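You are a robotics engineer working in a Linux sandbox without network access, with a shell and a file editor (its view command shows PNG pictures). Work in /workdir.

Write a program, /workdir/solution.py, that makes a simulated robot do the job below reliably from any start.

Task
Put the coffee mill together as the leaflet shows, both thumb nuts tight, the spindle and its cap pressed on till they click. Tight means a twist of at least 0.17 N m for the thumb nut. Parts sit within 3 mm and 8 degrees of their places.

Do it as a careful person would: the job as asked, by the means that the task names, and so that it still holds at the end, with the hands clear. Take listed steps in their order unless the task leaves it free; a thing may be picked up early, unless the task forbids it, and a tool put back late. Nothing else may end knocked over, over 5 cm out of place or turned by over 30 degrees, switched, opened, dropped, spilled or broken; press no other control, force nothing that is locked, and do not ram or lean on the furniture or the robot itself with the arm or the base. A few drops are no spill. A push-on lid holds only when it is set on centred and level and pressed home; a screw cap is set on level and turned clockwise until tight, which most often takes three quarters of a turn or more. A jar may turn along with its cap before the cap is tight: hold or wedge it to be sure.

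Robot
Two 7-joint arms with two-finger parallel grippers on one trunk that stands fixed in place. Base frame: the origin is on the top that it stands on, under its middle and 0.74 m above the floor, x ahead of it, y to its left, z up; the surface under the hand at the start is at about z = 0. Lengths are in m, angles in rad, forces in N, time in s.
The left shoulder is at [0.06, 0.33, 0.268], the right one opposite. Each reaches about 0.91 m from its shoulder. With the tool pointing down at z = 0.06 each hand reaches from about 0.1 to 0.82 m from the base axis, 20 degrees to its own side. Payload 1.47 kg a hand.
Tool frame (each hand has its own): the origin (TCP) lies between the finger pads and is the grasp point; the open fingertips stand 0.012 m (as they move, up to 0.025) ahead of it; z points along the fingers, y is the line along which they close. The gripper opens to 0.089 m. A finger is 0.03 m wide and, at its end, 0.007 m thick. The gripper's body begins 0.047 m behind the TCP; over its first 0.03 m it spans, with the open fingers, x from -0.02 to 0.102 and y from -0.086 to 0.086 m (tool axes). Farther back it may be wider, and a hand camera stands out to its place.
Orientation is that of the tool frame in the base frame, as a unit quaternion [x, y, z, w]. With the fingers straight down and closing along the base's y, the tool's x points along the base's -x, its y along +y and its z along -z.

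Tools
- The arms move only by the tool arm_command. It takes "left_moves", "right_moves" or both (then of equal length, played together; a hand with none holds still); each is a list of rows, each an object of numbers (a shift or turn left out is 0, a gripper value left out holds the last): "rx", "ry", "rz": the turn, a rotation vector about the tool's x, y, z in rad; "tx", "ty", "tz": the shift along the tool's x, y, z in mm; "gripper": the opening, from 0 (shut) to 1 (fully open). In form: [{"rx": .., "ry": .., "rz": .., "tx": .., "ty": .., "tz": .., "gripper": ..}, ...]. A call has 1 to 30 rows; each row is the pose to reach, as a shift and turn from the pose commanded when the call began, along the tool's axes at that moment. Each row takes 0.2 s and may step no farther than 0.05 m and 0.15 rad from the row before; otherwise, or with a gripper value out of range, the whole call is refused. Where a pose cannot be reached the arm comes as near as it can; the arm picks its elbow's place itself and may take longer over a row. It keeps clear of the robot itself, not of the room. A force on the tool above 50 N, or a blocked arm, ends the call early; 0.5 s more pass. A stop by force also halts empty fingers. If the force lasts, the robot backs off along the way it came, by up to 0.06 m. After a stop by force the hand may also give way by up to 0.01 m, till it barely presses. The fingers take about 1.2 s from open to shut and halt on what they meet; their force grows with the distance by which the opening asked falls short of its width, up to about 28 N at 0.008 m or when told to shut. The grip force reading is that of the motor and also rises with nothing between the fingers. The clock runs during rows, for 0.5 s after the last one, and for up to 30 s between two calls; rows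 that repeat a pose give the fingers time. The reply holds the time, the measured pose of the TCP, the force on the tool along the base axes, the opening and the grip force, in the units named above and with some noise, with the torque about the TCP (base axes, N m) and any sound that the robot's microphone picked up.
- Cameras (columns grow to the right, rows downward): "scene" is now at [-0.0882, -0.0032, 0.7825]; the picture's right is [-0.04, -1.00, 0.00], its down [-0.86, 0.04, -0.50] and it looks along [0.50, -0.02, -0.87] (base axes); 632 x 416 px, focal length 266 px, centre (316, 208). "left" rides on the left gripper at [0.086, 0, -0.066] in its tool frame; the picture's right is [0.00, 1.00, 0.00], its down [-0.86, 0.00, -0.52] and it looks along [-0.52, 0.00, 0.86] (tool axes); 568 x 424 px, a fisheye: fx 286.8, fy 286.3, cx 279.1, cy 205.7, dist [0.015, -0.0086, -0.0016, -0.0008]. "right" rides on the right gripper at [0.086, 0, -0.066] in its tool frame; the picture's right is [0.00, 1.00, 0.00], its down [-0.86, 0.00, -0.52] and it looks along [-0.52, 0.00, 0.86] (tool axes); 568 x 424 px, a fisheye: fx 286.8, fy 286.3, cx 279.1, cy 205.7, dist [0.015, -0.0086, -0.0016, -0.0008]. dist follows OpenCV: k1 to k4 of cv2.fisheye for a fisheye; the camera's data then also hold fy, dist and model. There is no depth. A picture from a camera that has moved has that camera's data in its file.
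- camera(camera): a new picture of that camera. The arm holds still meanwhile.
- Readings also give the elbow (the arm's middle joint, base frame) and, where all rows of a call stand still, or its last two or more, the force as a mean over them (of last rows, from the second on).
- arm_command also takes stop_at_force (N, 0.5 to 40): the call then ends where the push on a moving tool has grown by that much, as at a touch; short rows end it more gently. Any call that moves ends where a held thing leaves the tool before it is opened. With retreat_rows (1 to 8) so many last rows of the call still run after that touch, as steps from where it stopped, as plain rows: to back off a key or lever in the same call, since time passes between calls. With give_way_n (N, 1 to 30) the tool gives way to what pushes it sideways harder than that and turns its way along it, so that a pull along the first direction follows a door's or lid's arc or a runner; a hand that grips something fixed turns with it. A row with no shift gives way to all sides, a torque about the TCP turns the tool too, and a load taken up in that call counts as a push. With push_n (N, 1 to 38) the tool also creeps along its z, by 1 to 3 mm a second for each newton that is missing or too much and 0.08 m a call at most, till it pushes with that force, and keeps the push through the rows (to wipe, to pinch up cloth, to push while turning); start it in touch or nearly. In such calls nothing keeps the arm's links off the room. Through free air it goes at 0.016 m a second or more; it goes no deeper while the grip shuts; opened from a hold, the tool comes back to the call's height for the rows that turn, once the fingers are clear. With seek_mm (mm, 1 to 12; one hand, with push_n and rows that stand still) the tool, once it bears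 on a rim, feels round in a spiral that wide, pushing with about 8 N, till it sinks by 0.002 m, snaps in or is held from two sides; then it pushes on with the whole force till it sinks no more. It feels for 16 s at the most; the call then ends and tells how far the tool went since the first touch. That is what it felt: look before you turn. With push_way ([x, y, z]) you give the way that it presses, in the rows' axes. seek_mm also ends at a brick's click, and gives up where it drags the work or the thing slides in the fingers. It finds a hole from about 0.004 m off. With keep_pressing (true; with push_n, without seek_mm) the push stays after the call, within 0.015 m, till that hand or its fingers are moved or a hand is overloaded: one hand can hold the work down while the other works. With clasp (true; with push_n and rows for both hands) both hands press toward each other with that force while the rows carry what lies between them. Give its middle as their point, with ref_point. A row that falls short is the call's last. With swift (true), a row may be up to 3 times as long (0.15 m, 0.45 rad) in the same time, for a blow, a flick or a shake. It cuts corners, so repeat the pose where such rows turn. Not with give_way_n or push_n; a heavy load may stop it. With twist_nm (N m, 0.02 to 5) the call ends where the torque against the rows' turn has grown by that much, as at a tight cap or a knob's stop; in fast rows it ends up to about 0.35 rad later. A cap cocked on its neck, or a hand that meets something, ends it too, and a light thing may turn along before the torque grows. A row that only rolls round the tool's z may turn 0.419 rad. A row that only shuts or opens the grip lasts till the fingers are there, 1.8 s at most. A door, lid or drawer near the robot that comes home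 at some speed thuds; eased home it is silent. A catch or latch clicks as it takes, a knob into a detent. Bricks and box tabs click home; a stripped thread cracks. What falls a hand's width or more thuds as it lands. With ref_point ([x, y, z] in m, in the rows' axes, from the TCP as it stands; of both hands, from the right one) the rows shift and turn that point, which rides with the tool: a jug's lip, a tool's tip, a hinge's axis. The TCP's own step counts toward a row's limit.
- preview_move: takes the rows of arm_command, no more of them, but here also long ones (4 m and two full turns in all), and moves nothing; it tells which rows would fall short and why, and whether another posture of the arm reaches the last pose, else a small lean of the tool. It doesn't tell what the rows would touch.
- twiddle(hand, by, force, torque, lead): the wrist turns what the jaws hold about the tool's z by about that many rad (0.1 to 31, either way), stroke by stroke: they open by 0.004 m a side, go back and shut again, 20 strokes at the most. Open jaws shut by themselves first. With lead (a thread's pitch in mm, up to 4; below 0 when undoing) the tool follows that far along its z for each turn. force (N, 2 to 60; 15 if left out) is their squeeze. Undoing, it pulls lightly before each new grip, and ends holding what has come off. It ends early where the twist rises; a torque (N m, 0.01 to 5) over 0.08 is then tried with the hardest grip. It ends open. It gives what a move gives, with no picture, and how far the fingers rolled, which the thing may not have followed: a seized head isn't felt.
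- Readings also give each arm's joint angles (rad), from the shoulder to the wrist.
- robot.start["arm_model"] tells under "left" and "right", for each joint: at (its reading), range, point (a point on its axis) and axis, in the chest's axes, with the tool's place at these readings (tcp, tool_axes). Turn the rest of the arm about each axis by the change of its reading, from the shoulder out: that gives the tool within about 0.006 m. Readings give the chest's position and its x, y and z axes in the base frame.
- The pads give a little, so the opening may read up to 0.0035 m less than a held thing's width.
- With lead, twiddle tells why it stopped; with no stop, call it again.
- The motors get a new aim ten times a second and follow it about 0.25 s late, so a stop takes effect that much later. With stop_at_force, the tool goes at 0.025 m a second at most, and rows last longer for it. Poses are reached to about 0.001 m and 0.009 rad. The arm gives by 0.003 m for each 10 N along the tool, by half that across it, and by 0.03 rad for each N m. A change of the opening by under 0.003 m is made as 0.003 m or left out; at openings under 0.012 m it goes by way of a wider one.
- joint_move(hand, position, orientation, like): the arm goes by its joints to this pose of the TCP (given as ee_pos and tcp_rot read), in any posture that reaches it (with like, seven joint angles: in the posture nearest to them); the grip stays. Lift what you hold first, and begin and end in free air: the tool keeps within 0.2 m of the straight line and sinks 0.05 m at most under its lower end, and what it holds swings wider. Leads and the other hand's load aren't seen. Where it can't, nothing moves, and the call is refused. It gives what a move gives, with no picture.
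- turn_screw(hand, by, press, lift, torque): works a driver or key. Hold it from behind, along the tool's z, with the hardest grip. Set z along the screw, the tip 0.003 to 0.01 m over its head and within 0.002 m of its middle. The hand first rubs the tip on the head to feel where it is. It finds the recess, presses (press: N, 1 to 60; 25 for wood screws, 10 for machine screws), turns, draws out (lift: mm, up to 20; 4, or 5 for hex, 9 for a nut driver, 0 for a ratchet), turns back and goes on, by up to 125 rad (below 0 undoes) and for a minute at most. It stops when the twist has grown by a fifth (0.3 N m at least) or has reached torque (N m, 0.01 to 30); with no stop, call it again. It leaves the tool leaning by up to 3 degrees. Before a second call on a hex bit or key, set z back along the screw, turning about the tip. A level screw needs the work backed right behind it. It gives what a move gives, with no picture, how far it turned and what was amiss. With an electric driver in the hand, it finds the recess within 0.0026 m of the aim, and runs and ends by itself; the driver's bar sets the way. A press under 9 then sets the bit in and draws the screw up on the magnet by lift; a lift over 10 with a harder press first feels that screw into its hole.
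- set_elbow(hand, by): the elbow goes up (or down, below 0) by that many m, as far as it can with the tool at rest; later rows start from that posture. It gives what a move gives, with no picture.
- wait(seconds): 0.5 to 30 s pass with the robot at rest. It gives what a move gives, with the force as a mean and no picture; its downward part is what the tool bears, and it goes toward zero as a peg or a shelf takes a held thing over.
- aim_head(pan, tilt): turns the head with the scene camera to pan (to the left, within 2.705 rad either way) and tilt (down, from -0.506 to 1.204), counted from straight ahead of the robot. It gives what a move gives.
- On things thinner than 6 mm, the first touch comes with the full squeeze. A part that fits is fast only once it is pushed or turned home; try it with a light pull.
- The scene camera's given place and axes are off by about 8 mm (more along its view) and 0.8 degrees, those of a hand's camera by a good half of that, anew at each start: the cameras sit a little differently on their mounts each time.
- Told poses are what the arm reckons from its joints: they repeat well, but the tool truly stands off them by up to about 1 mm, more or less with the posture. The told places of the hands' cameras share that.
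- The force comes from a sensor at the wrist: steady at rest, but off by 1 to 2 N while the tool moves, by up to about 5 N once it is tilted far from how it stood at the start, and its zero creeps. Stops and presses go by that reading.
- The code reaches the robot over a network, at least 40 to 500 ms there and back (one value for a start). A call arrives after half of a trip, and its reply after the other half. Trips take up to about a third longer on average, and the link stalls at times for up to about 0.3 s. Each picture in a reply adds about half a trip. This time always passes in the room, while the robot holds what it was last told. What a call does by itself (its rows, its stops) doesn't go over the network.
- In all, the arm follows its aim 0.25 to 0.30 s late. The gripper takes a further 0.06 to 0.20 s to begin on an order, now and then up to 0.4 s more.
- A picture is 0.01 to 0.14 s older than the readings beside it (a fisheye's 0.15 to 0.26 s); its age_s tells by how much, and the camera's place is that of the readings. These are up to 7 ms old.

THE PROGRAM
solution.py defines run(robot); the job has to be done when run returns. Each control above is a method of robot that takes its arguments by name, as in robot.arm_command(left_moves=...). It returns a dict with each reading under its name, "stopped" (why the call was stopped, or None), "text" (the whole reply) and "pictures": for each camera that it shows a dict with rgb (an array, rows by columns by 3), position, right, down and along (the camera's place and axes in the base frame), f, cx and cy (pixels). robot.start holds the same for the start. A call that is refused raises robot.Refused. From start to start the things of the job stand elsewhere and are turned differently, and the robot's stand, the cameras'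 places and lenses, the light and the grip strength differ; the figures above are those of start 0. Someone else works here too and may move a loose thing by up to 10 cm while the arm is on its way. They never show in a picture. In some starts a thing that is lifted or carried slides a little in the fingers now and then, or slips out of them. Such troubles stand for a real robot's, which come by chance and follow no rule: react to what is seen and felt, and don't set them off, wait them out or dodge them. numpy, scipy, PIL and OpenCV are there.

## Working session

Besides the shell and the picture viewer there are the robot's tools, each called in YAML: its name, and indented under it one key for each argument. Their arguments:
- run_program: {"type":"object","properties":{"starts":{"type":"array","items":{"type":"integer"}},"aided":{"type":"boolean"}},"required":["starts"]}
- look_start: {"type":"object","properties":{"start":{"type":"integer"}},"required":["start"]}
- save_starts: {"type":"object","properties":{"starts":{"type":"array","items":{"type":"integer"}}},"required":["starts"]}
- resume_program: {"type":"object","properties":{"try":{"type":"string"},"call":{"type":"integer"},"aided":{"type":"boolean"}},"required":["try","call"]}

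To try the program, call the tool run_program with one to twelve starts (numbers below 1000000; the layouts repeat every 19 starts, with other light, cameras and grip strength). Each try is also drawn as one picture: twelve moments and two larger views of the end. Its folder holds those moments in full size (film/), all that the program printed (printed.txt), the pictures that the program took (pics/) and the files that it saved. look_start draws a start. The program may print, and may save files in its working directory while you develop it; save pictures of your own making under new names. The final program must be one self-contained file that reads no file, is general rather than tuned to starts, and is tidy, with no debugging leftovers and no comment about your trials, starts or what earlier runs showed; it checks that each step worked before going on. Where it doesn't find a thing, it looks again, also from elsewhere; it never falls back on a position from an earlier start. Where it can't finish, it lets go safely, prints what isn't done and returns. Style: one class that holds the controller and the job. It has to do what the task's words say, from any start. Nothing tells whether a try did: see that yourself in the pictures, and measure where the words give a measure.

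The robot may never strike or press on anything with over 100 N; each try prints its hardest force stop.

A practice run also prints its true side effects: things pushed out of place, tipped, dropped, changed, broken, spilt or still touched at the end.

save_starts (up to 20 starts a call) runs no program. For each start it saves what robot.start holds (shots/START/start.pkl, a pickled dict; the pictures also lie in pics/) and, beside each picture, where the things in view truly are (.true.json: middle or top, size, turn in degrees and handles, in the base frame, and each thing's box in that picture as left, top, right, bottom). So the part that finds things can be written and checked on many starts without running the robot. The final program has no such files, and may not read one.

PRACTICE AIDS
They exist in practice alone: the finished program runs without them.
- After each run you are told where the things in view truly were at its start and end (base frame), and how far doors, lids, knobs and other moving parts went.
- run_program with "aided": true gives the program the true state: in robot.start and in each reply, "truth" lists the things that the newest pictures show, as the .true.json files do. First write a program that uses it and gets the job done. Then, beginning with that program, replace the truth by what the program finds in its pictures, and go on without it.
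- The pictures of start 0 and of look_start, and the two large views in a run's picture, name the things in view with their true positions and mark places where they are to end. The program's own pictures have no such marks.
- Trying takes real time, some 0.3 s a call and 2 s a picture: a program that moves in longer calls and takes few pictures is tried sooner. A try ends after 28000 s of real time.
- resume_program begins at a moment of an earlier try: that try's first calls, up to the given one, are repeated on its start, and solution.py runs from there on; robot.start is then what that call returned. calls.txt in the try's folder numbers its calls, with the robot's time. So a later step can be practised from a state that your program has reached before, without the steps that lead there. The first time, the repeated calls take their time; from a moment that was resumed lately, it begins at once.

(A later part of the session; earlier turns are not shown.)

```bash
cd /workdir && cat src/e_arm.py src/f_space.py src/f_zgrips.py
```

```text
# ---------------------------------------------------------------- the robot's own body

HANDS = ("left", "right")
SIDE = {"left": 1, "right": -1}
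UPPER_ARM, FOREARM, WRIST = np.array([[52.5, 0, 293], [-77.5, 0, 342.5], [-76, 0, 247]])
JOINT_LOW = np.array([-3.05, -2.02, -3.05, -0.05, -3.05, -1.65, -3.05])
JOINT_HIGH = np.array([3.05, 2.05, 3.05, 3.15, 3.05, 3.10, 3.05])
FLANGE = turn(EZ * np.pi)
MOUNT = pose((86.4, 0, -65.9), turn(-0.5428 * EY) @ turn(EZ * np.pi / 2))
LENS_SLACK = np.array([4, 4, 4, 0.012, 0.012, 0.012])
WIDEST = 88.7


def shoulder(hand):
    return np.array([60.0, 330.0 * SIDE[hand], 268.0])


def joint_signs(hand):
    return np.array([-SIDE[hand], 1, -SIDE[hand], 1, -SIDE[hand], 1, -SIDE[hand]])


def turns(axis, angles):
    return Rotation.from_rotvec(np.outer(angles, axis)).as_matrix()


def arm_frames(hand, joints):
    """For rows of joint angles: the tool's poses, and balls (middle, radius) that fill the arm."""
    q = np.atleast_2d(joints) * joint_signs(hand)
    upper = turns(EZ, q[:, 0]) @ turns(EY, q[:, 1]) @ turns(EZ, q[:, 2])
    fore = upper @ turns(EY, q[:, 3])
    last = fore @ turns(EZ, q[:, 4]) @ turns(EY, q[:, 5])
    start = shoulder(hand)
    elbow = start + upper @ UPPER_ARM
    wrist = elbow + fore @ FOREARM
    tools = np.tile(np.eye(4), (len(q), 1, 1))
    tools[:, :3, :3] = last @ turns(EZ, q[:, 6]) @ FLANGE
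    tools[:, :3, 3] = wrist + last @ WRIST
    balls = [(start + upper @ [0, 0, 220], 70), (elbow, 75), (elbow + fore @ [-70, 0, 70], 65),
             (elbow + fore @ [-77, 0, 160], 55), (elbow + fore @ [-77, 0, 250], 55), (wrist, 55),
             (wrist + last @ [-76, 0, -20], 50), (wrist + last @ [-76, 0, 50], 48)]
    return tools, np.stack([b for b, _ in balls], 1), np.array([r for _, r in balls])


def postures(hand, T):
    """All joint angles that put the tool at T, for the last joint in small steps."""
    q7 = np.tile(np.arange(-2.9, 2.91, 0.05), 2)
    branch = np.repeat([1, -1], len(q7) // 2)
    last = T[:3, :3] @ FLANGE.T @ turns(EZ, -q7)
    to_wrist = T[:3, 3] - last @ WRIST - shoulder(hand)
    a, b = length(UPPER_ARM), length(FOREARM)
    bend = (length(to_wrist) ** 2 - a * a - b * b) / (2 * a * b)
    q4 = np.arccos(np.clip(bend, -1, 1)) + angle_between(UPPER_ARM, FOREARM)
    elbow = turns(EY, q4)
    u1 = unit(UPPER_ARM + elbow @ FOREARM)
    u3 = np.cross(u1, EY)
    way, pin = unit(to_wrist), last[:, :, 1]
    shared = (way * pin).sum(1)
    e1 = pin - shared[:, None] * way
    swivel = -shared * (elbow[:, :, 2] * u1).sum(1) / ((elbow[:, :, 2] * u3).sum(1) * length(e1) + 1e-12)
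    psi = branch * np.arccos(np.clip(swivel, -1, 1))
    n = np.cos(psi)[:, None] * unit(e1) + np.sin(psi)[:, None] * np.cross(way, unit(e1))
    upper = np.stack([way, np.cross(n, way), n], 2) @ np.stack([u1, 0 * u1 + EY, u3], 1)
    rest = (upper @ elbow).transpose(0, 2, 1) @ last
    q = np.c_[np.arctan2(upper[:, 1, 2], upper[:, 0, 2]), np.arccos(np.clip(upper[:, 2, 2], -1, 1)),
              np.arctan2(upper[:, 2, 1], -upper[:, 2, 0]), q4, np.arctan2(-rest[:, 0, 1], rest[:, 1, 1]),
              np.arctan2(-rest[:, 2, 0], rest[:, 2, 2]), q7]
    q = q[(np.abs(bend) < 0.97) & (np.abs(swivel) < 1)]
    other = q * [1, -1, 1, 1, 1, 1, 1] - np.pi * np.sign(q) * [1, 0, 1, 0, 0, 0, 0]
    q = np.r_[q, other] * joint_signs(hand)
    return q[np.all((q > JOINT_LOW + 0.1) & (q < JOINT_HIGH - 0.1), 1)]


def rest_pose(hand, height=460):
    return pose((310, 325 * SIDE[hand], height), tool_axes(-SIDE[hand] * np.pi / 2))


@lru_cache(None)
def rest_joints(hand):
    q = postures(hand, rest_pose(hand))
    return q[np.argmin(q[:, 2] ** 2 + q[:, 4] ** 2 + (q[:, 5] < 0))]


def tip_reach(opening):
    """How far the fingertips stand ahead of the TCP."""
    return np.sqrt(55 ** 2 - (opening / 2 - 9) ** 2) - 29.9


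@lru_cache(None)
def gripper(opening):
    """The hand's solids in the tool frame, at an opening in whole millimetres."""
    tip, y = tip_reach(opening), opening / 2
    solids = [block((-21, 29), (-54, 54), (-80, -47), "hand"),
              block((-38, 38), (-52, 52), (-165, -80), "hand"),
              block((-60, -30), (-20, 20), (-126, -79), "hand"),
              block((72, 112), (-17, 17), (-104, -62), "hand"),
              block((30, 80), (-7, 7), (-130, -88), "hand")]
    knuckle = 56 + 0.36 * opening
    for s in (-1, 1):
        solids += [block((-15, 15), sorted((s * y, s * (y + 7))), (tip - 11, tip), "finger"),
                   block((-15, 15), sorted((s * y, s * (y + 13.5))), (tip - 39, tip - 10), "finger"),
                   block((-16, 16), sorted((s * (y + 4), s * (y + 20))), (tip - 66, tip - 39), "finger"),
                   block((-8, 8), sorted((s * (y + 18), s * (y + 36))), (tip - 75, tip - 48), "finger"),
                   block((-8, 8), sorted((s * (y + 30), s * (knuckle + 2))), (tip - 95, tip - 59), "finger")]
    return solids


# ---------------------------------------------------------------- keeping clear

def skin(solids, gap):
    """Points on solids, near enough to each other to show where they meet others."""
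    def curves(s):
        yield from creases(s, gap)
        if s.round:
            a = np.linspace(0, 2 * np.pi, max(6, int(2 * np.pi * s.half[0] / gap)), endpoint=False)
            for z in np.arange(gap - s.half[2], s.half[2], gap):
                ring = np.c_[np.cos(a), np.sin(a), 0 * a] * np.interp(z, [-s.half[2], s.half[2]], s.radii)
                yield ring + z * EZ, ring
        else:
            corners = np.array(list(itertools.product((-1, 1), repeat=3))) * s.half
            yield corners, corners
    return gathered(solids, curves)[0]


def body(solids, gap=5.0):
    points = skin(solids, gap)
    return Record(solids=list(solids), points=points, low=points.min(0), high=points.max(0))


def moved(thing, T):
    points = apply(T, thing.points)
    return Record(solids=placed(thing.solids, T), points=points, low=points.min(0), high=points.max(0))


@lru_cache(None)
def part_body(kind):
    return body(SHAPES[kind].solids)


@lru_cache(None)
def hand_body(opening):
    return body(gripper(opening), 9.0)


def clearance(thing, poses, obstacles, enough=25.0):
    """The least gap, up to enough, between a body at any of the poses and the obstacles."""
    points = np.concatenate([apply(T, thing.points) for T in poses])
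    low, high = points.min(0) - enough, points.max(0) + enough
    gap, near = enough, []
    for o in obstacles:
        if np.all(o.low < high) and np.all(o.high > low):
            close = points[np.all((points > o.low - enough) & (points < o.high + enough), 1)]
            if len(close):
                gap = min(gap, -depth_in_any(o.solids, close).max())
            near.append(o.points[np.all((o.points > low) & (o.points < high), 1)])
    if near and gap > 0:
        near = np.concatenate(near)
        near = np.concatenate([apply(inverse(T), near) for T in poses])
        near = near[np.all((near > thing.low - enough) & (near < thing.high + enough), 1)]
        if len(near):
            gap = min(gap, -depth_in_any(thing.solids, near).max())
    return gap


def between(A, B, share):
    return nudged(A, share * step_between(A, B))


def line(A, B, gap=12.0):
    """Poses along the straight way from A to B."""
    step = step_between(A, B)
    count = int(max(length(step[:3]), 100 * length(step[3:])) / gap) + 2
    return [nudged(A, share * step) for share in np.linspace(0, 1, count)]


def column(hand):
    solids = [tube((0, 15), 66, "robot"), tube((15, 170), 54, "robot"), tube((170, 345), 66, "robot"),
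              block((-115, -40), (-32, 32), (10, 100), "robot")]
    return body(placed(solids, pose(shoulder(hand) * [1, 1, 0])), 25)


def slabs(*spans):
    return [body([block(*span, "room")], 2000) for span in spans]


FRAME = [*map(column, HANDS),
         body([tube((0, 85), 51, "robot"), block((-110, 70), (-27, 27), (80, 111), "robot"),
               block((-70, 12), (-20, 20), (110, 800), "robot")], 12)]
FLOOR = slabs(((-900, 1500), (-1500, 1500), (-300, 0)))

# What stands around the table, counted from its middle: the far wall, the left wall with its
# window and sill, and the things on the counter to the right.
SURROUNDINGS = slabs(((400, 1500), (-1500, 1500), (0, 1500)), ((-50, 500), (600, 1500), (0, 1500)),
                     ((-1200, 500), (600, 1500), (0, 240)), ((-1200, 500), (690, 1500), (0, 1500)),
                     ((-1200, 10), (548, 700), (160, 245)), ((-1200, 500), (-1500, -690), (0, 320)))

# Places on the left half of the table to look at, each with the camera's side and slant in degrees.
MAIN_PLACES = (90, 160, 20, 12), (400, 200, 180, 12), (480, 380, 180, 12), (280, 400, 0, 12)
FAR_PLACES = (60, 480, -20, 35), (620, 330, 180, 30), (-30, 170, -20, 35), (300, 60, 90, 20), (330, 520, -90, 25)
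# ---------------------------------------------------------------- ways to hold a part

LEANS = (0, 9, 14, -14, 19, 25, -25, 35, -35, 45, -45)


def turnings(kind):
    """The turns about a part's own z that leave it as it is."""
    step = 15 if SHAPES[kind].round else 180 if kind == "bridge" else 360
    return [spin(EZ * a * DEG) for a in range(0, 360, step)]


@lru_cache(None)
def grips(kind, from_below=False):
    """Tool poses in a part's frame that close across its waist, the best ones first."""
    width, low, high = WAISTS[kind]
    tip, span = tip_reach(width), high - low
    waist = np.outer(np.linspace(low, high, 49), EZ)
    flip = pose((low + high) * EZ, turn(np.pi * EY)) if from_below else np.eye(4)
    heights = [low - 3, low - 1.5, *(high - d for d in (48, 36, 27, 20, 15, 12, 9, 7, 5.5) if d < span), low]
    sides = (0, np.pi) if len(turnings(kind)) == 1 else (0,)
    found = []
    for side, lean, height, aside in itertools.product(sides, LEANS, heights, (0, 10, -10)):
        G = flip @ pose(height * EZ, tool_axes(side, lean * DEG)) @ pose((aside * np.sign(lean), 0, -tip))
        x, _, z = apply(inverse(G), waist).T
        overlap = span * np.mean((np.abs(x) < 14) & (z < tip + 0.01) & (z > tip - 36))
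        if (overlap >= min(5.0, 0.9 * span) and (lean or not aside) and (span < 12 or height >= low)
                and clearance(hand_body(round(width + 2)), [G], [part_body(kind)], 1) > 0.2):
            firmness = min(overlap + max(0, low - height), 30)
            cost = 0.25 * bool(lean) + abs(lean) / 25 + 0.015 * abs(aside) + 5 / firmness
            found.append(Record(pose=G, side=side, lean=lean, aside=aside, height=height, cost=cost))
    return sorted(found, key=lambda g: g.cost)
```

```bash
cd /workdir && cat src/g_motion.py
```

```text
class Trouble(Exception):
    """A step did not go as it should."""


class MillAssembler:
    """Drives the robot and puts the coffee mill together."""

    def __init__(self, robot):
        self.robot = robot
        self.now = robot.start
        self.mount = dict.fromkeys(HANDS, MOUNT)
        self.chance = np.random.default_rng(0)
        self.room = FLOOR
        self.fixtures = []
        self.unseen = slabs(((-100, 900), (-900, 900), (0, 150)))
        self.case = None
        self.loose = []
        self.built = {}
        self.held = dict.fromkeys(HANDS)
        self.setbacks = dict.fromkeys(HANDS, 0)
        self.boards = []
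        self.last_seen = {}
        self.case_in_doubt = False
        self.busy = HANDS[0]
        self.wood = {}
        self.snapped = False

    # ------------------------------------------------------------ readings and plain moves

    def call(self, control, **arguments):
        reply = getattr(self.robot, control)(**arguments)
        if "left_ee_pos" in reply:
            self.now = reply
            self.snapped |= "snap" in str(reply.get("heard")) or "click" in str(reply.get("heard"))
            for hand, part in self.held.items():
                if part and (self.opening(hand) < WAISTS[part.kind][0] - 5):
                    self.held[hand] = None
                    self.last_seen[part.kind] = self.tool(hand)[:3, 3]
                    raise Trouble("the " + part.kind + " slipped out of the fingers")
        return reply

    def tool(self, hand):
        return pose(1000 * np.array(self.now[hand + "_ee_pos"]),
                    Rotation.from_quat(self.now[hand + "_tcp_rot"]).as_matrix())

    def joints(self, hand):
        return np.array(self.now[hand + "_joint angles"])

    def opening(self, hand):
        return 1000 * self.now[hand + "_opening"]

    def force(self, hand):
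        return np.array(self.now[hand + "_ft_force"])

    def play(self, hand, steps, **options):
        rows = [dict(zip(("tx", "ty", "tz", "rx", "ry", "rz"), map(float, s))) for s in steps]
        return self.call("arm_command", **{hand + "_moves": rows}, **options)

    def glide(self, hand, goal, pace=35.0, **options):
        """Moves straight to goal by pace millimetres a row; tells whether nothing stopped it."""
        while True:
            step = step_between(self.tool(hand), goal)
            count = int(np.ceil(max(length(step[:3]) / pace, length(step[3:]) / 0.12, 1)))
            reply = self.play(hand, [step * k / count for k in range(1, min(count, 30) + 1)], **options)
            nearer = length(step_between(self.tool(hand), goal)) < length(step) - 1
            if reply["stopped"] or count <= 30 or not nearer:
                return not reply["stopped"]

    def follow(self, hand, poses, **options):
        return self.play(hand, [step_between(self.tool(hand), T) for T in poses], **options)

    def is_at(self, hand, goal, within=3.0):
        step = step_between(self.tool(hand), goal)
        return length(step[:3]) < within and length(step[3:]) < 0.03

    def set_fingers(self, hand, opening):
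        share = float(np.clip(opening / WIDEST, 0, 1))
        return self.call("arm_command", **{hand + "_moves": [{"gripper": share}]})

    # ------------------------------------------------------------ ways through the room

    def mill(self, without=()):
        """The case and the parts on it, as obstacles."""
        if self.case is None:
            return []
        return [moved(part_body("case"), self.case)] + [
            moved(part_body(part.kind), self.case @ part.pose)
            for name, part in self.built.items() if name not in without]

    def obstacles(self, hand, without=(), parked=True):
        """What a hand has to keep off, with the other arm at its rest or else where it now is."""
        other = HANDS[1 - HANDS.index(hand)]
        joints = rest_joints(other) if parked else self.joints(other)
        tools, balls, radii = arm_frames(other, joints)
        arm = body([tube((-r, r), r, "robot", frame=pose(at)) for at, r in zip(balls[0], radii)], 60)
        return [*self.room, *self.unseen, *self.fixtures, *FRAME, *self.mill(), arm, moved(hand_body(89), tools[0]),
                *[moved(part_body(p.kind), p.pose) for p in self.loose if not any(p is w for w in without)]]

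    def arm_is_clear(self, hand, joints, obstacles):
        """Which rows of joint angles keep the arm off the obstacles and off its own foot."""
        _, balls, radii = arm_frames(hand, joints)
        own = FRAME[HANDS.index(hand)]
        clear = np.all(depth_in_any(own.solids, balls[:, 4:]) < -radii[4:], 1)
        low, high = balls.min((0, 1)) - 90, balls.max((0, 1)) + 90
        for o in obstacles:
            if o is not own and np.all(o.low < high) and np.all(o.high > low):
                clear &= np.all(depth_in_any(o.solids, balls) < -radii - 8, 1)
        return clear

    def posture(self, hand, poses, obstacles):
        """The best joint angles at the first pose from which the arm can go on through the others.

        Gives them with their awkwardness, or None.
        """
        later = cost = None
        for T in poses[::-1]:
            q = postures(hand, T)
            q = q[self.arm_is_clear(hand, q, obstacles)] if len(q) else q
            if not len(q):
                return None
            tight = np.maximum(0, 0.45 - np.minimum(q - JOINT_LOW, JOINT_HIGH - q))
            own = 0.5 * q[:, 2] ** 2 + 0.25 * q[:, 4] ** 2 + 12 * (tight ** 2).sum(1) + 1.5 * (q[:, 5] < 0)
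            own = own / len(poses)
            if later is not None:
                change = length(q[:, None] - later)
                own += np.min(np.where(change < 1.3, 0.3 * change ** 2 + cost, np.inf), 1)
            later, cost = q, own
        best = np.argmin(cost + 0.02 * length(later - self.joints(hand)))
        return Record(joints=later[best], cost=cost[best]) if np.isfinite(cost[best]) else None

    def gap_along(self, hand, poses, obstacles, enough=25.0):
        """The least clearance of the hand and what it holds at these poses."""
        gap = clearance(hand_body(round(self.opening(hand))), poses, obstacles, enough)
        part = self.held[hand]
        if part:
            gap = min(gap, clearance(part_body(part.kind), [T @ part.hold for T in poses], obstacles, enough))
        return gap

    def swing_is_clear(self, hand, start, end, obstacles, gap=15):
        way = np.linspace(start, end, int(np.abs(end - start).max() / 0.08) + 3)
        return (self.arm_is_clear(hand, way[1:], obstacles).all()
                and self.gap_along(hand, arm_frames(hand, way)[0], obstacles, gap) >= gap)

    def swing_to(self, hand, goal, joints):
        try:
            reply = self.call("joint_move", hand=hand, position=(goal[:3, 3] / 1000).tolist(),
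                              orientation=Rotation.from_matrix(goal[:3, :3]).as_quat().tolist(),
                              like=joints.tolist())
        except self.robot.Refused:
            return False
        if reply["stopped"]:
            raise Trouble("the arm met something on its way")
        return True

    def route(self, hand, start, end, obstacles, tries):
        """Joint angles to swing through from start to end: straight, or by a waypoint drawn by chance."""
        if self.swing_is_clear(hand, start, end, obstacles):
            return [end]
        for spread in np.linspace(0.3, 1.5, tries):
            middle = start + self.chance.uniform(0.15, 0.85) * (end - start)
            T = arm_frames(hand, middle)[0][0]
            by = spread * self.chance.normal(size=4)
            via = postures(hand, pose(T[:3, 3] + [80 * by[0] + 30, 70 * by[1], 60 * abs(by[2])],
                                      turn(0.7 * by[3] * EZ) @ T[:3, :3]))
            via = via[self.arm_is_clear(hand, via, obstacles)] if len(via) else via
            if len(via):
                via = via[np.argmin(length(via - middle))]
                if (self.swing_is_clear(hand, via, end, obstacles)
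                        and self.swing_is_clear(hand, start, via, obstacles)):
                    return [via, end]
        return None

    def travel(self, hand, goal, then=()):
        """Takes the hand over everything to goal, in a posture that also suits the poses after it."""
        self.park(HANDS[1 - HANDS.index(hand)])
        if not (self.cross(hand, goal, then) or self.cross(hand, rest_pose(hand), ())
                and self.cross(hand, goal, then)):
            raise Trouble("no way for the arm")

    def cross(self, hand, goal, then):
        """Rises no more than it must, swings across and comes down."""
        obstacles = self.obstacles(hand, parked=False)
        for tries, height in itertools.product((0, 14), (0, 100, 140, 180, 220, 260, 300, 350)):
            here, joints = self.tool(hand), self.joints(hand)
            start, end = (shifted(T, EZ * max(0, height - T[2, 3])) for T in (here, goal))
            if min(self.gap_along(hand, [T], obstacles, 16) for T in (start, end)) < 16:
                continue
            plan = self.posture(hand, [*line(end, goal, 80)[:-1], goal, *then], obstacles)
            risen = np.r_[postures(hand, start), [joints + 1]] if height > here[2, 3] else joints[None]
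            risen = risen[np.argmin(length(risen - joints))]
            stops = plan and self.route(hand, risen, plan.joints, obstacles, tries)
            if not stops:
                continue
            if height > here[2, 3]:
                self.glide(hand, start)
                if not self.swing_is_clear(hand, self.joints(hand), stops[0], obstacles, 8):
                    continue
            if (all(self.swing_to(hand, arm_frames(hand, via)[0][0], via) for via in stops[:-1])
                    and self.swing_to(hand, end, plan.joints)):
                if end[2, 3] > goal[2, 3] and not self.glide(hand, goal):
                    raise Trouble("the hand met something on its way down")
                return self.is_at(hand, goal, 6)
        return False

    def park(self, hand, height=460):
        rest = rest_pose(hand, height)
        if not (self.is_at(hand, rest, 10) or self.cross(hand, rest, ())):
            raise Trouble("no way for the arm to its rest")

    def draw_in(self, hand):
        """Brings the hand straight toward its shoulder, away from whatever it stands near."""
        T = self.tool(hand)
        out = (T[:3, 3] - shoulder(hand)) * [1, 1, 0]
        T[:3, 3] = shoulder(hand) * [1, 1, 0] + 250 * unit(out) + max(T[2, 3], 300) * EZ
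        self.glide(hand, T)

    # ------------------------------------------------------------ taking pictures

    def look(self, hand):
        self.call("wait", seconds=0.5)
        view = make_view(self.call("camera", camera=hand)["pictures"][hand], hand)
        view.tool, view.wood = self.tool(hand), self.wood.get(hand)
        view.camera = view.tool @ self.mount[hand]
        view.blinds = placed(gripper(round(self.opening(hand))), view.tool)
        del view.blinds[1:5]
        return view

    def vantage(self, hand, target, distance, heading, slant, apart=(), subject=()):
        """A tool pose from which the camera sees target, as near as may be to the wished direction.

        heading is the side of the target on which the camera stands and slant its angle from
        straight above; apart lists directions that have been looked from already.
        """
        obstacles = self.obstacles(hand)
        screens = [s for o in self.obstacles(hand, subject) for s in o.solids
                   if s.stuff != "room" and depth_in(s, target) < -12]
        options = []
        for turned, tipped, far in itertools.product(np.arange(-180, 180, 20) * DEG,
                                                     np.array([0, -15, 15, -30]) * DEG, (1, 1.2, 1.5, 2)):
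            way = np.sin(slant + tipped) * level_way(heading + turned) + np.cos(slant + tipped) * EZ
            alike = sum(max(0, 0.7 - angle_between(way, other)) for other in apart)
            cost = 0.5 * abs(turned) + 2 * abs(tipped) + 3 * (far - 1) + 8 * alike
            options.append((cost, way * distance * far, tool_axes(heading + turned, slant + tipped - 31 * DEG)))
        best = None
        for cost, offset, axes in sorted(options, key=lambda o: o[0]):
            if best and cost > best[0]:
                break
            T = pose(target + offset - axes @ MOUNT[:3, 3], axes)
            if self.gap_along(hand, [T, shifted(T, 40 * EZ), shifted(T, 90 * EZ)], obstacles, 17) < 17:
                continue
            plan = self.posture(hand, [T], obstacles)
            if plan and not hidden(screens, target[None], target + offset)[0]:
                if best is None or cost + plan.cost < best[0]:
                    best = cost + plan.cost, T
        if best is None:
            raise Trouble("no place to look from")
        return best[1]

    def look_at(self, hand, target, distance, heading, slant=31 * DEG, earlier=(), subject=()):
        target = np.asarray(target, float)
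        apart = [view.camera[:3, 3] - target for view in earlier]
        self.travel(hand, self.vantage(hand, target, distance, heading, slant, apart, subject))
        return self.look(hand)
```

```bash
cd /workdir && cat src/h_find.py src/i_parts.py src/j_search.py
```

```text
    # ------------------------------------------------------------ the room and the case

    def overview(self):
        """A picture of the whole table from the head, with both hands out of the way."""
        for hand in HANDS:
            self.park(hand, 300)
        self.call("aim_head", pan=0.0, tilt=1.08)
        self.call("wait", seconds=0.5)
        view = make_view(self.call("camera", camera="scene")["pictures"]["scene"], "scene")
        view.camera = view.told
        return view

    def find_room(self, view):
        """Finds the table and the leaflet roughly, in the head's picture."""
        found = []
        for kind, ahead, turns_by in (("table", 300, (-2, 0, 2)), ("leaflet", 480, range(-9, 10, 3))):
            poses = [pose((ahead, 0, 0), turn(EZ * a * DEG)) for a in turns_by]
            rough = best_match([view], SHAPES[kind], poses, grid((160, 260), 7), 1.5)
            found.append(fit([view], SHAPES[kind], rough.pose, sliding(10, 0.05), (4, 2)).pose)
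        self.place_room(*found)

    def refine_room(self, views):
        found = []
        for kind, T in (("table", self.table), ("leaflet", self.leaflet)):
            seen = sorted(views, key=lambda v: -len(traces(v, SHAPES[kind], T).points) / length(
                apply(T, SHAPES[kind].hull) - v.camera[:3, 3]).min())[:8]
            poses = [T @ spin(EZ * a * DEG) for a in (-1.5, 0, 1.5)]
            rough = best_match(seen, SHAPES[kind], poses, grid(36, 3), 1.5)
            found.append(fit(seen, SHAPES[kind], rough.pose, sliding(4, 0.02), (4, 2)).pose)
            print("  room", kind, step_between(T, found[-1])[[0, 1, 5]] * [1, 1, 57], found[-1][:2, 3], round(rough.score, 2))
        self.place_room(*found)

    def place_room(self, table, leaflet):
        """Sets up the walls, which stand along the table's far and left edges, and the leaflet."""
        self.table, self.leaflet = table, leaflet
        self.room = FLOOR + [moved(slab, pose(table[:3, 3])) for slab in SURROUNDINGS]
        sheet = block((-3, 60), (-214, 214), (-30, 306), "paper")
        prop = block((60, 195), (-214, 214), (0, 110), "paper")
        self.fixtures[:1] = [moved(body([*placed([sheet], spin(EY * 29.3 * DEG)), prop], 12), leaflet)]

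    def spot_case(self, view):
        """The case's rough pose, from the green patch whose edges suit it best."""
        shifts = grid((330, 480), 5) + [350, 0, 0]
        colour = np.log(sample(view.rgb, project(view, (shifts + 45 * EZ).reshape(193, -1, 3))) + 14)
        green = (colour[..., 1] - np.maximum(colour[..., 0], colour[..., 2] - 0.03) > 0.02).astype(np.float32)
        green = cv2.blur(green, (23, 23)).ravel()
        green[apply(inverse(self.leaflet), shifts)[:, 0] > -40] *= 0.5
        at = shifts[np.argmax(green)]
        poses = [pose(at, turn(EZ * a * DEG)) for a in range(0, 180, 5)]
        return best_match([view], SHAPES["case"], poses, grid(30, 3), 0).pose

    def case_in(self, view, near, reach):
        """The case's pose in one hand's view, near a pose or its quarter turn."""
        poses = [near @ spin(EZ * (a + b) * DEG) for a in (0, 90) for b in range(-9, 10, 3)]
        rough = best_match([view], SHAPES["case"], poses, grid(reach, 3), 1.5).pose
        return fit([view], SHAPES["case"], rough, [6, 6, 6, 0.02, 0.02, 0.05], (4, 3, 2))

    def calibrate(self, hand, views):
        """Finds how the hand's camera truly sits, from views of the case from several sides."""
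        corners = SHAPES["case"].points[::25]
        seen = [(view, self.case_in(view, self.case, 24)) for view in views]
        marks = []
        for view, found in seen:
            T = found.pose if found.pose[:3, 0] @ self.case[:3, 0] > 0 else found.pose @ spin(EZ * np.pi)
            marks.append(project(view, apply(T, corners)))

        def unpack(x):
            return nudged(self.case, np.r_[x[:2], 0, 0, 0, x[2]]), nudged(np.eye(4), x[3:])

        def misses(x):
            T, error = unpack(x)
            pixels = [project(recamera(view, error), apply(T, corners)) for view in views]
            return np.r_[np.ravel(np.array(pixels) - marks) / 3, x[3:] / LENS_SLACK]

        T, error = unpack(optimize.least_squares(misses, np.zeros(9), loss="soft_l1").x)
        found = fit([recamera(view, error) for view in views], SHAPES["case"], T, sliding(3, 0.02), (3, 2, 2),
                    lens=LENS_SLACK)
        self.mount[hand] = self.mount[hand] @ error @ found.error
        self.case = found.pose
        for view in views:
            view.camera = view.tool @ self.mount[hand]
        return found.support

    def study_case(self, hand):
        """Looks at the case from five sides and sets the hand's camera right by it."""
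        middle = self.case[:3, 3] + 60 * EZ
        views = [self.look_at(hand, middle, 260, heading_of(middle - shoulder(hand)), 20 * DEG)]
        self.case = upright(self.case_in(views[0], self.case, 30).pose)
        for side, slant, distance, aside in ((90, 55, 220, 0), (10, 25, 190, 60), (-90, 55, 220, 0),
                                             (190, 35, 280, -110)):
            side = heading_of(self.case[:3, 0]) + side * DEG
            target = middle + aside * level_way(side + np.pi / 2) - 0.4 * abs(aside) * level_way(side)
            views.append(self.look_at(hand, target, distance, side, slant * DEG))
        if self.calibrate(hand, views) < 0.25:
            raise Trouble("the case was not seen well")
        return views

    def find_opening(self, views):
        """Turns the case's frame so that its -y is the side where the wall is darker in the middle."""
        def wall(xs):
            return np.array(list(itertools.product(xs, [-52], (16, 22, 28, 34))))

        patches = wall((-20, -10, 0, 10, 20)), wall((-45, -37, 37, 45))
        shades = []
        for T in (self.case, self.case @ spin(EZ * np.pi)):
            total, weight = -0.2, 1.0
            for view in views:
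                middle, flanks = (apply(T, p) for p in patches)
                eye, points = view.camera[:3, 3], np.r_[middle, flanks]
                seen = in_picture(view, project(view, points)) & ~hidden(self.screens(view), points, eye)
                if seen.mean() > 0.7 and length(eye - T[:3, 3]) < 450:
                    tone = tints(sample(view.rgb, project(view, points)[None]))[0, :, 0]
                    inner = np.arange(len(points)) < len(middle)
                    share = 6 * (unit(eye - middle.mean(0)) @ -T[:3, 1]) ** 2
                    total += share * (np.median(tone[seen & inner]) - np.median(tone[seen & ~inner]))
                    weight += share
            edges = sum(agreement(v, SHAPES["case"], T, np.zeros((1, 3)))[0] for v in views)
            print("  opening", round(total / weight, 2), round(weight, 1), round(edges, 2))
            shades.append(total / weight - 2 * edges)
        if shades[1] < shades[0]:
            self.case = self.case @ spin(EZ * np.pi)
    # ------------------------------------------------------------ finding boards and parts

    def learn_wood(self, views):
        """Takes each camera's picture of the table's wood as the measure for its colours."""
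        spots = apply(self.table, grid((300, 450), 25))
        for hand in HANDS:
            pixels = [(view, project(view, spots)) for view in views if view.hand == hand]
            seen = np.concatenate([tints(sample(v.rgb, p[None]))[0, in_picture(v, p, 40)] for v, p in pixels])
            self.wood[hand] = np.median(seen[(seen[:, 1] > 0.03) & (seen[:, 2] < -0.06)], 0)
        for view in views:
            view.wood = self.wood[view.hand]

    def screens(self, view):
        """The solids that may hide a loose part from a view."""
        return view.blinds + [s for o in (*FRAME, *self.fixtures[:1], *self.mill()) for s in o.solids]

    def table_cells(self):
        return apply(self.table, grid((388, 592), 4) + 14 * EZ).reshape(-1, 195, 3)

    def table_map(self, views, stuff):
        """For each cell of the table, the odds that this stuff lies there."""
        cells = self.table_cells()
        total, weights = 0, 0.01
        for view in views:
            if "cells" not in view.fields:
                eye, pixels, coarse = view.camera[:3, 3], project(view, cells), cells[::3, ::3]
                free = ~hidden(self.screens(view), coarse.reshape(-1, 3), eye).reshape(coarse.shape[:2])
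                free = cv2.erode(cv2.resize(free.astype(np.float32), cells.shape[1::-1]), None) > 0.99
                sharpness = (300 * eye[2] / length(cells - eye) ** 2) ** 4
                view.fields["cells"] = pixels, np.minimum(sharpness, 3) * free * in_picture(view, pixels, 8)
            pixels, weight = view.fields["cells"]
            total, weights = total + weight * sample(likeness(view, stuff), pixels), weights + weight
        return total / weights

    def views_of(self, point, views, count):
        """The views that show a point best, from different sides."""
        views = [v for v in views if in_picture(v, project(v, point), 25)]
        around = point + [[0, 0, 0], [9, 9, 0], [-9, 9, 0], [0, -12, 0]]
        views = [v for v in views if not hidden(self.screens(v), around, v.camera[:3, 3]).any()]
        chosen = []
        while views and len(chosen) < count:
            def cost(view):
                way = view.camera[:3, 3] - point
                alike = sum(max(0, 0.5 - angle_between(way, v.camera[:3, 3] - point)) for v in chosen)
                return length(way) * (1 + alike + max(0, angle_between(way, EZ) - 0.7))
            costs = [cost(view) for view in views]
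            if chosen and min(costs) > 620:
                break
            chosen.append(views.pop(int(np.argmin(costs))))
        return chosen

    def find_boards(self, views):
        """Finds the two blue boards, and the parts that are still on their stands."""
        cells = self.table_cells()
        labels, count = ndimage.label(ndimage.binary_opening(self.table_map(views, "blue") > 0.5, iterations=2))
        sizes = ndimage.sum_labels(labels > 0, labels, range(1, count + 1))
        patches = [cells[labels == k + 1, :2] for k in np.argsort(sizes)[::-1][:2] if sizes[k] > 1200]
        if len(patches) == 1 and len(patches[0]) > 4500:
            halves = patches[0][:, 1] > np.median(patches[0][:, 1])
            patches = [patches[0][halves], patches[0][~halves]]
        for patch in patches:
            (x, y), _, angle = cv2.minAreaRect(patch.astype(np.float32))
            seen = self.views_of(np.array([x, y, 8]), views, 4)
            poses = [pose((x, y, 0), turn(EZ * (angle + a + b) * DEG)) for a in (0, 90) for b in (-4, -2, 0, 2, 4)]
            T = best_match(seen, SHAPES["board"], poses, grid(15, 3), 1.5).pose
            T = fit(seen, SHAPES["board"], T, sliding(4, 0.03), (4, 2)).pose
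            options = []
            for kind, half in itertools.product(STANDS, (0, np.pi)):
                board = T @ spin(EZ * half)
                parts = [self.settle(k, board @ pose(at), views, on_stand=True) for k, at in STANDS[kind].items()]
                score = sum(agreement(v, SHAPES[kind], board, np.zeros((1, 3)))[0] for v in seen) / len(seen)
                options.append((score + 0.3 * max(p.score for p in parts), kind, board, parts))
            _, kind, board, parts = max(options, key=lambda option: option[0])
            self.boards.append(board)
            self.fixtures.append(moved(part_body(kind), board))
            self.loose += [part for part in parts if part.score > 0.35]

    def settle(self, kind, T, views, on_stand=False):
        """A part as the views show it near a pose; one that is all but level is taken as level."""
        thing = SHAPES[kind]
        views = self.views_of(apply(T, thing.middle), views, 4)
        if not views:
            return Record(kind=kind, pose=T, score=0.0, views=[], level=False, sure=False)
        about = 1e-4 if thing.round else 0.15
        level, doubt = on_stand, 0.2 * (len(views) == 1)
        if not on_stand:
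            T = fit(views, thing, T, [4, 4, 3, 0.25, 0.25, about], (4, 3, 2)).pose
            hull, tilt = apply(T, thing.hull), angle_between(T[:3, 2], EZ)
            under = self.ground(hull)
            level = tilt < (0.05 if np.ptp(under) else 0.3) and abs(hull[:, 2].min() - under.max()) < 4.5
            if level:
                T = pose(apply(T, thing.middle), upright(T)[:3, :3]) @ pose(-thing.middle)
                T[2, 3] = under.max()
            else:
                steady = np.ptp(under) > 0 or tilt > 2.9 or abs(tilt - np.pi / 2) < 0.35
                doubt += (0.04 if steady else 0.15) + 0.05 * max(0, abs((hull[:, 2] - under).min()) - 1.2)
                if thing.round:
                    T = pose(T[:3, 3], turn(EZ * heading_of(T[:3, 2])) @ turn(EY * tilt))
        if level:
            T = fit(views, thing, T, sliding(2.5, about / 3), (3, 2)).pose
        score = float(rating(views, kind, T)[0] - doubt)
        return Record(kind=kind, pose=T, score=score, views=views, level=level,
                      sure=on_stand or (level and score > 0.72 and len(views) > 1))

    def match(self, kind, at, views, tilts):
        """The part of this kind, resting on the ground near a point, that suits the views best."""
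        thing = SHAPES[kind]
        seen = self.views_of(at, views, 2 + thing.round)
        if not seen:
            return self.settle(kind, pose(at), [])
        found, size = [], length(thing.hull - thing.middle).max()
        for axes in attitudes(kind, tilts):
            T = pose(at, axes) @ pose(-thing.middle)
            shifts, hull = grid(6 + 0.6 * size, 1.8 + size / 40), apply(T, thing.hull[::len(thing.hull) // 40 + 1])
            rests = (self.ground(hull + shifts[:, None]) - hull[:, 2]).max(1)
            shifts[:, 2] = rests if thing.round else (rests + self.ground(at + shifts) - hull[:, 2].min()) / 2
            scores = rating(seen, kind, T, shifts, 0.6 + size / 70)
            found.append((scores.max(), shifted(T, shifts[np.argmax(scores)])))
        chosen = []
        for _, T in sorted(found, key=lambda item: -item[0]):
            if len(chosen) < 3 and all(length(step_between(T, other)[3:]) > 0.3 for other in chosen):
                chosen.append(T)
        return max((self.settle(kind, T, views) for T in chosen), key=lambda part: part.score)

    def candidates(self, kind, views, count):
        """Points where the table shows a patch of a part's stuff and size that nothing known explains."""
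        thing, cells = SHAPES[kind], self.table_cells()
        stuff = thing.solids[0].stuff
        odds = self.table_map(views, stuff)
        if kind == "ring":
            odds = np.maximum(odds, self.table_map(views, "dark"))
        x, y, _ = np.moveaxis(apply(inverse(self.leaflet), cells), -1, 0)
        odds[(np.abs(y) < 222) & (np.abs(x - 20) < 30)] = 0
        for known in self.loose:
            hull = apply(known.pose, SHAPES[known.kind].hull)
            if known.kind != "spindle" or not known.level:
                marks = apply(inverse(self.table), hull)[:, :2] / 4 + np.array(odds.shape[::-1]) // 2
                cv2.fillConvexPoly(odds, cv2.convexHull(marks.round().astype(np.int32)), 0)
        size = max(thing.solids[0].half[1], 7) / 4
        odds[:5] = odds[-5:] = odds[:, -5:] = 0
        response = cv2.GaussianBlur(odds, (0, 0), 0.6 * size) - cv2.GaussianBlur(odds, (0, 0), 1.8 * size)
        if thing.round and kind != "spindle":
            xx, xy, yy = (ndimage.gaussian_filter(odds, 0.8 * size, order) for order in ((0, 2), (1, 1), (2, 0)))
            response -= 0.5 * size ** 2 * np.hypot(xx - yy, 2 * xy)
        for _ in range(count):
            best = np.unravel_index(np.argmax(response), response.shape)
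            if response[best] > 0.04:
                yield cells[best]
            response[length(cells - cells[best]) < 6 * size + 12] = 0

    def missing(self):
        kinds = [step.kind for name, step in STEPS.items() if name not in self.built]
        for part in (*self.loose, *filter(None, self.held.values())):
            if part.kind in kinds:
                kinds.remove(part.kind)
        return kinds

    def admit(self, parts, least):
        """Takes the best of the parts found as known, if they are missed and stand in no other's place."""
        for part in sorted(parts, key=lambda p: -p.score):
            inside = apply(part.pose, np.concatenate(list(innards(part.kind).values())))
            taken = any(length(middle_of(p) - middle_of(part)) < 16
                        or np.mean(depth_in_any(placed(SHAPES[p.kind].solids, p.pose), inside) > 0) > 0.2
                        for p in self.loose)
            if part.score > least and part.kind in self.missing() and not taken:
                self.loose.append(part)

    def find_parts(self, views):
        """Looks for the missing parts in the views: first standing as they should, then any way round."""
        found = []
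        for kind in sorted(set(self.missing()), key=lambda k: SHAPES[k].round):
            found += [self.match(kind, at, views, (0,)) for at in self.candidates(kind, views, 3 + (kind == "nut"))]
        self.admit(found, 0.78)
        for kind in sorted(set(self.missing())):
            for at in self.candidates(kind, views, 4):
                found += [self.match(kind, at, views, tilts) for tilts in ((0,), odd_tilts(kind))]
        self.admit(found, 0.5)
        print("  known", [(p.kind, round(p.score, 2), round(angle_between(p.pose[:3, 2], EZ) / DEG)) for p in self.loose if not p.sure], "missing", self.missing())
    # ------------------------------------------------------------ searching

    def scan(self, hand, places):
        """Views from above of places on the hand's side of the table."""
        views = []
        for x, y, heading, slant in places:
            try:
                views.append(self.look_at(hand, (x, y * SIDE[hand], 0), 320, heading * DEG * SIDE[hand], slant * DEG))
            except Trouble as trouble:
                print("  scan", trouble)
                self.rise(hand)
        return views

    def survey(self):
        """Finds the room, the case, the boards and the parts."""
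        for hand in HANDS:
            self.draw_in(hand)
        view = self.overview()
        self.find_room(view)
        self.case = self.spot_case(view)
        views = []
        for hand in HANDS:
            views += self.study_case(hand) + self.scan(hand, MAIN_PLACES)
        self.refine_room(views)
        self.find_opening(views)
        self.learn_wood(views)
        self.find_boards(views)
        self.find_parts(views)
        self.unseen = []

    def look_round(self, point, distance, slant, count, subject=()):
        """Views of a point from different sides, by the hand that is nearer to it."""
        views = []
        for hand in sorted(HANDS, key=lambda h: length(shoulder(h) - point) + 250 * self.setbacks[h]):
            try:
                while len(views) < count:
                    heading = heading_of(point - shoulder(hand)) + (-0.9, 0.9, 2.5)[len(views) % 3]
                    views.append(self.look_at(hand, point, distance, heading, slant * DEG, views, subject))
            except Trouble as trouble:
                print("  look round", trouble)
                self.rise(hand)
        return views

    def lose(self, part):
        self.loose = [p for p in self.loose if p is not part]
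        self.last_seen[part.kind] = middle_of(part)

    def fetch(self, name):
        """The loose part for a step; one that is missing is sought where it last was, then everywhere."""
        kind, views = STEPS[name].kind, []
        for places in (None, MAIN_PLACES, FAR_PLACES):
            if any(p.kind == kind for p in self.loose):
                break
            if places:
                views += [view for hand in HANDS for view in self.scan(hand, places)]
            elif kind in self.last_seen:
                views += self.look_round(self.last_seen[kind] * [1, 1, 0], 300, 22, 2)
            if views:
                self.find_parts(views)
        parts = [p for p in self.loose if p.kind == kind]
        if not parts:
            raise Trouble("the " + kind + " was not found")
        return min(parts, key=lambda p: (not p.level, length(middle_of(p) - self.case[:3, 3])))

    def inspect(self, part):
        """Looks at a part from near by, to learn for sure what it is and how it lies."""
        at = middle_of(part)
        views = self.look_round(at, 150 + 1.5 * length(SHAPES[part.kind].hull).max(), 35, 3, [part])
        self.lose(part)
        found = [self.settle(part.kind, part.pose, views)]
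        for kind in set(self.missing()) | {part.kind}:
            if kind == part.kind or SHAPES[kind].solids[0].stuff == SHAPES[part.kind].solids[0].stuff and SHAPES[kind].round:
                found += [self.match(kind, at, views, tilts) for tilts in ((0,), odd_tilts(kind))]
        print("  inspected", [(p.kind, round(p.score, 2), round(angle_between(p.pose[:3, 2], EZ) / DEG)) for p in found])
        best = max(found, key=lambda p: p.score + 0.1 * (p.kind == part.kind))
        best.sure = True
        self.admit([best], 0.45)
```

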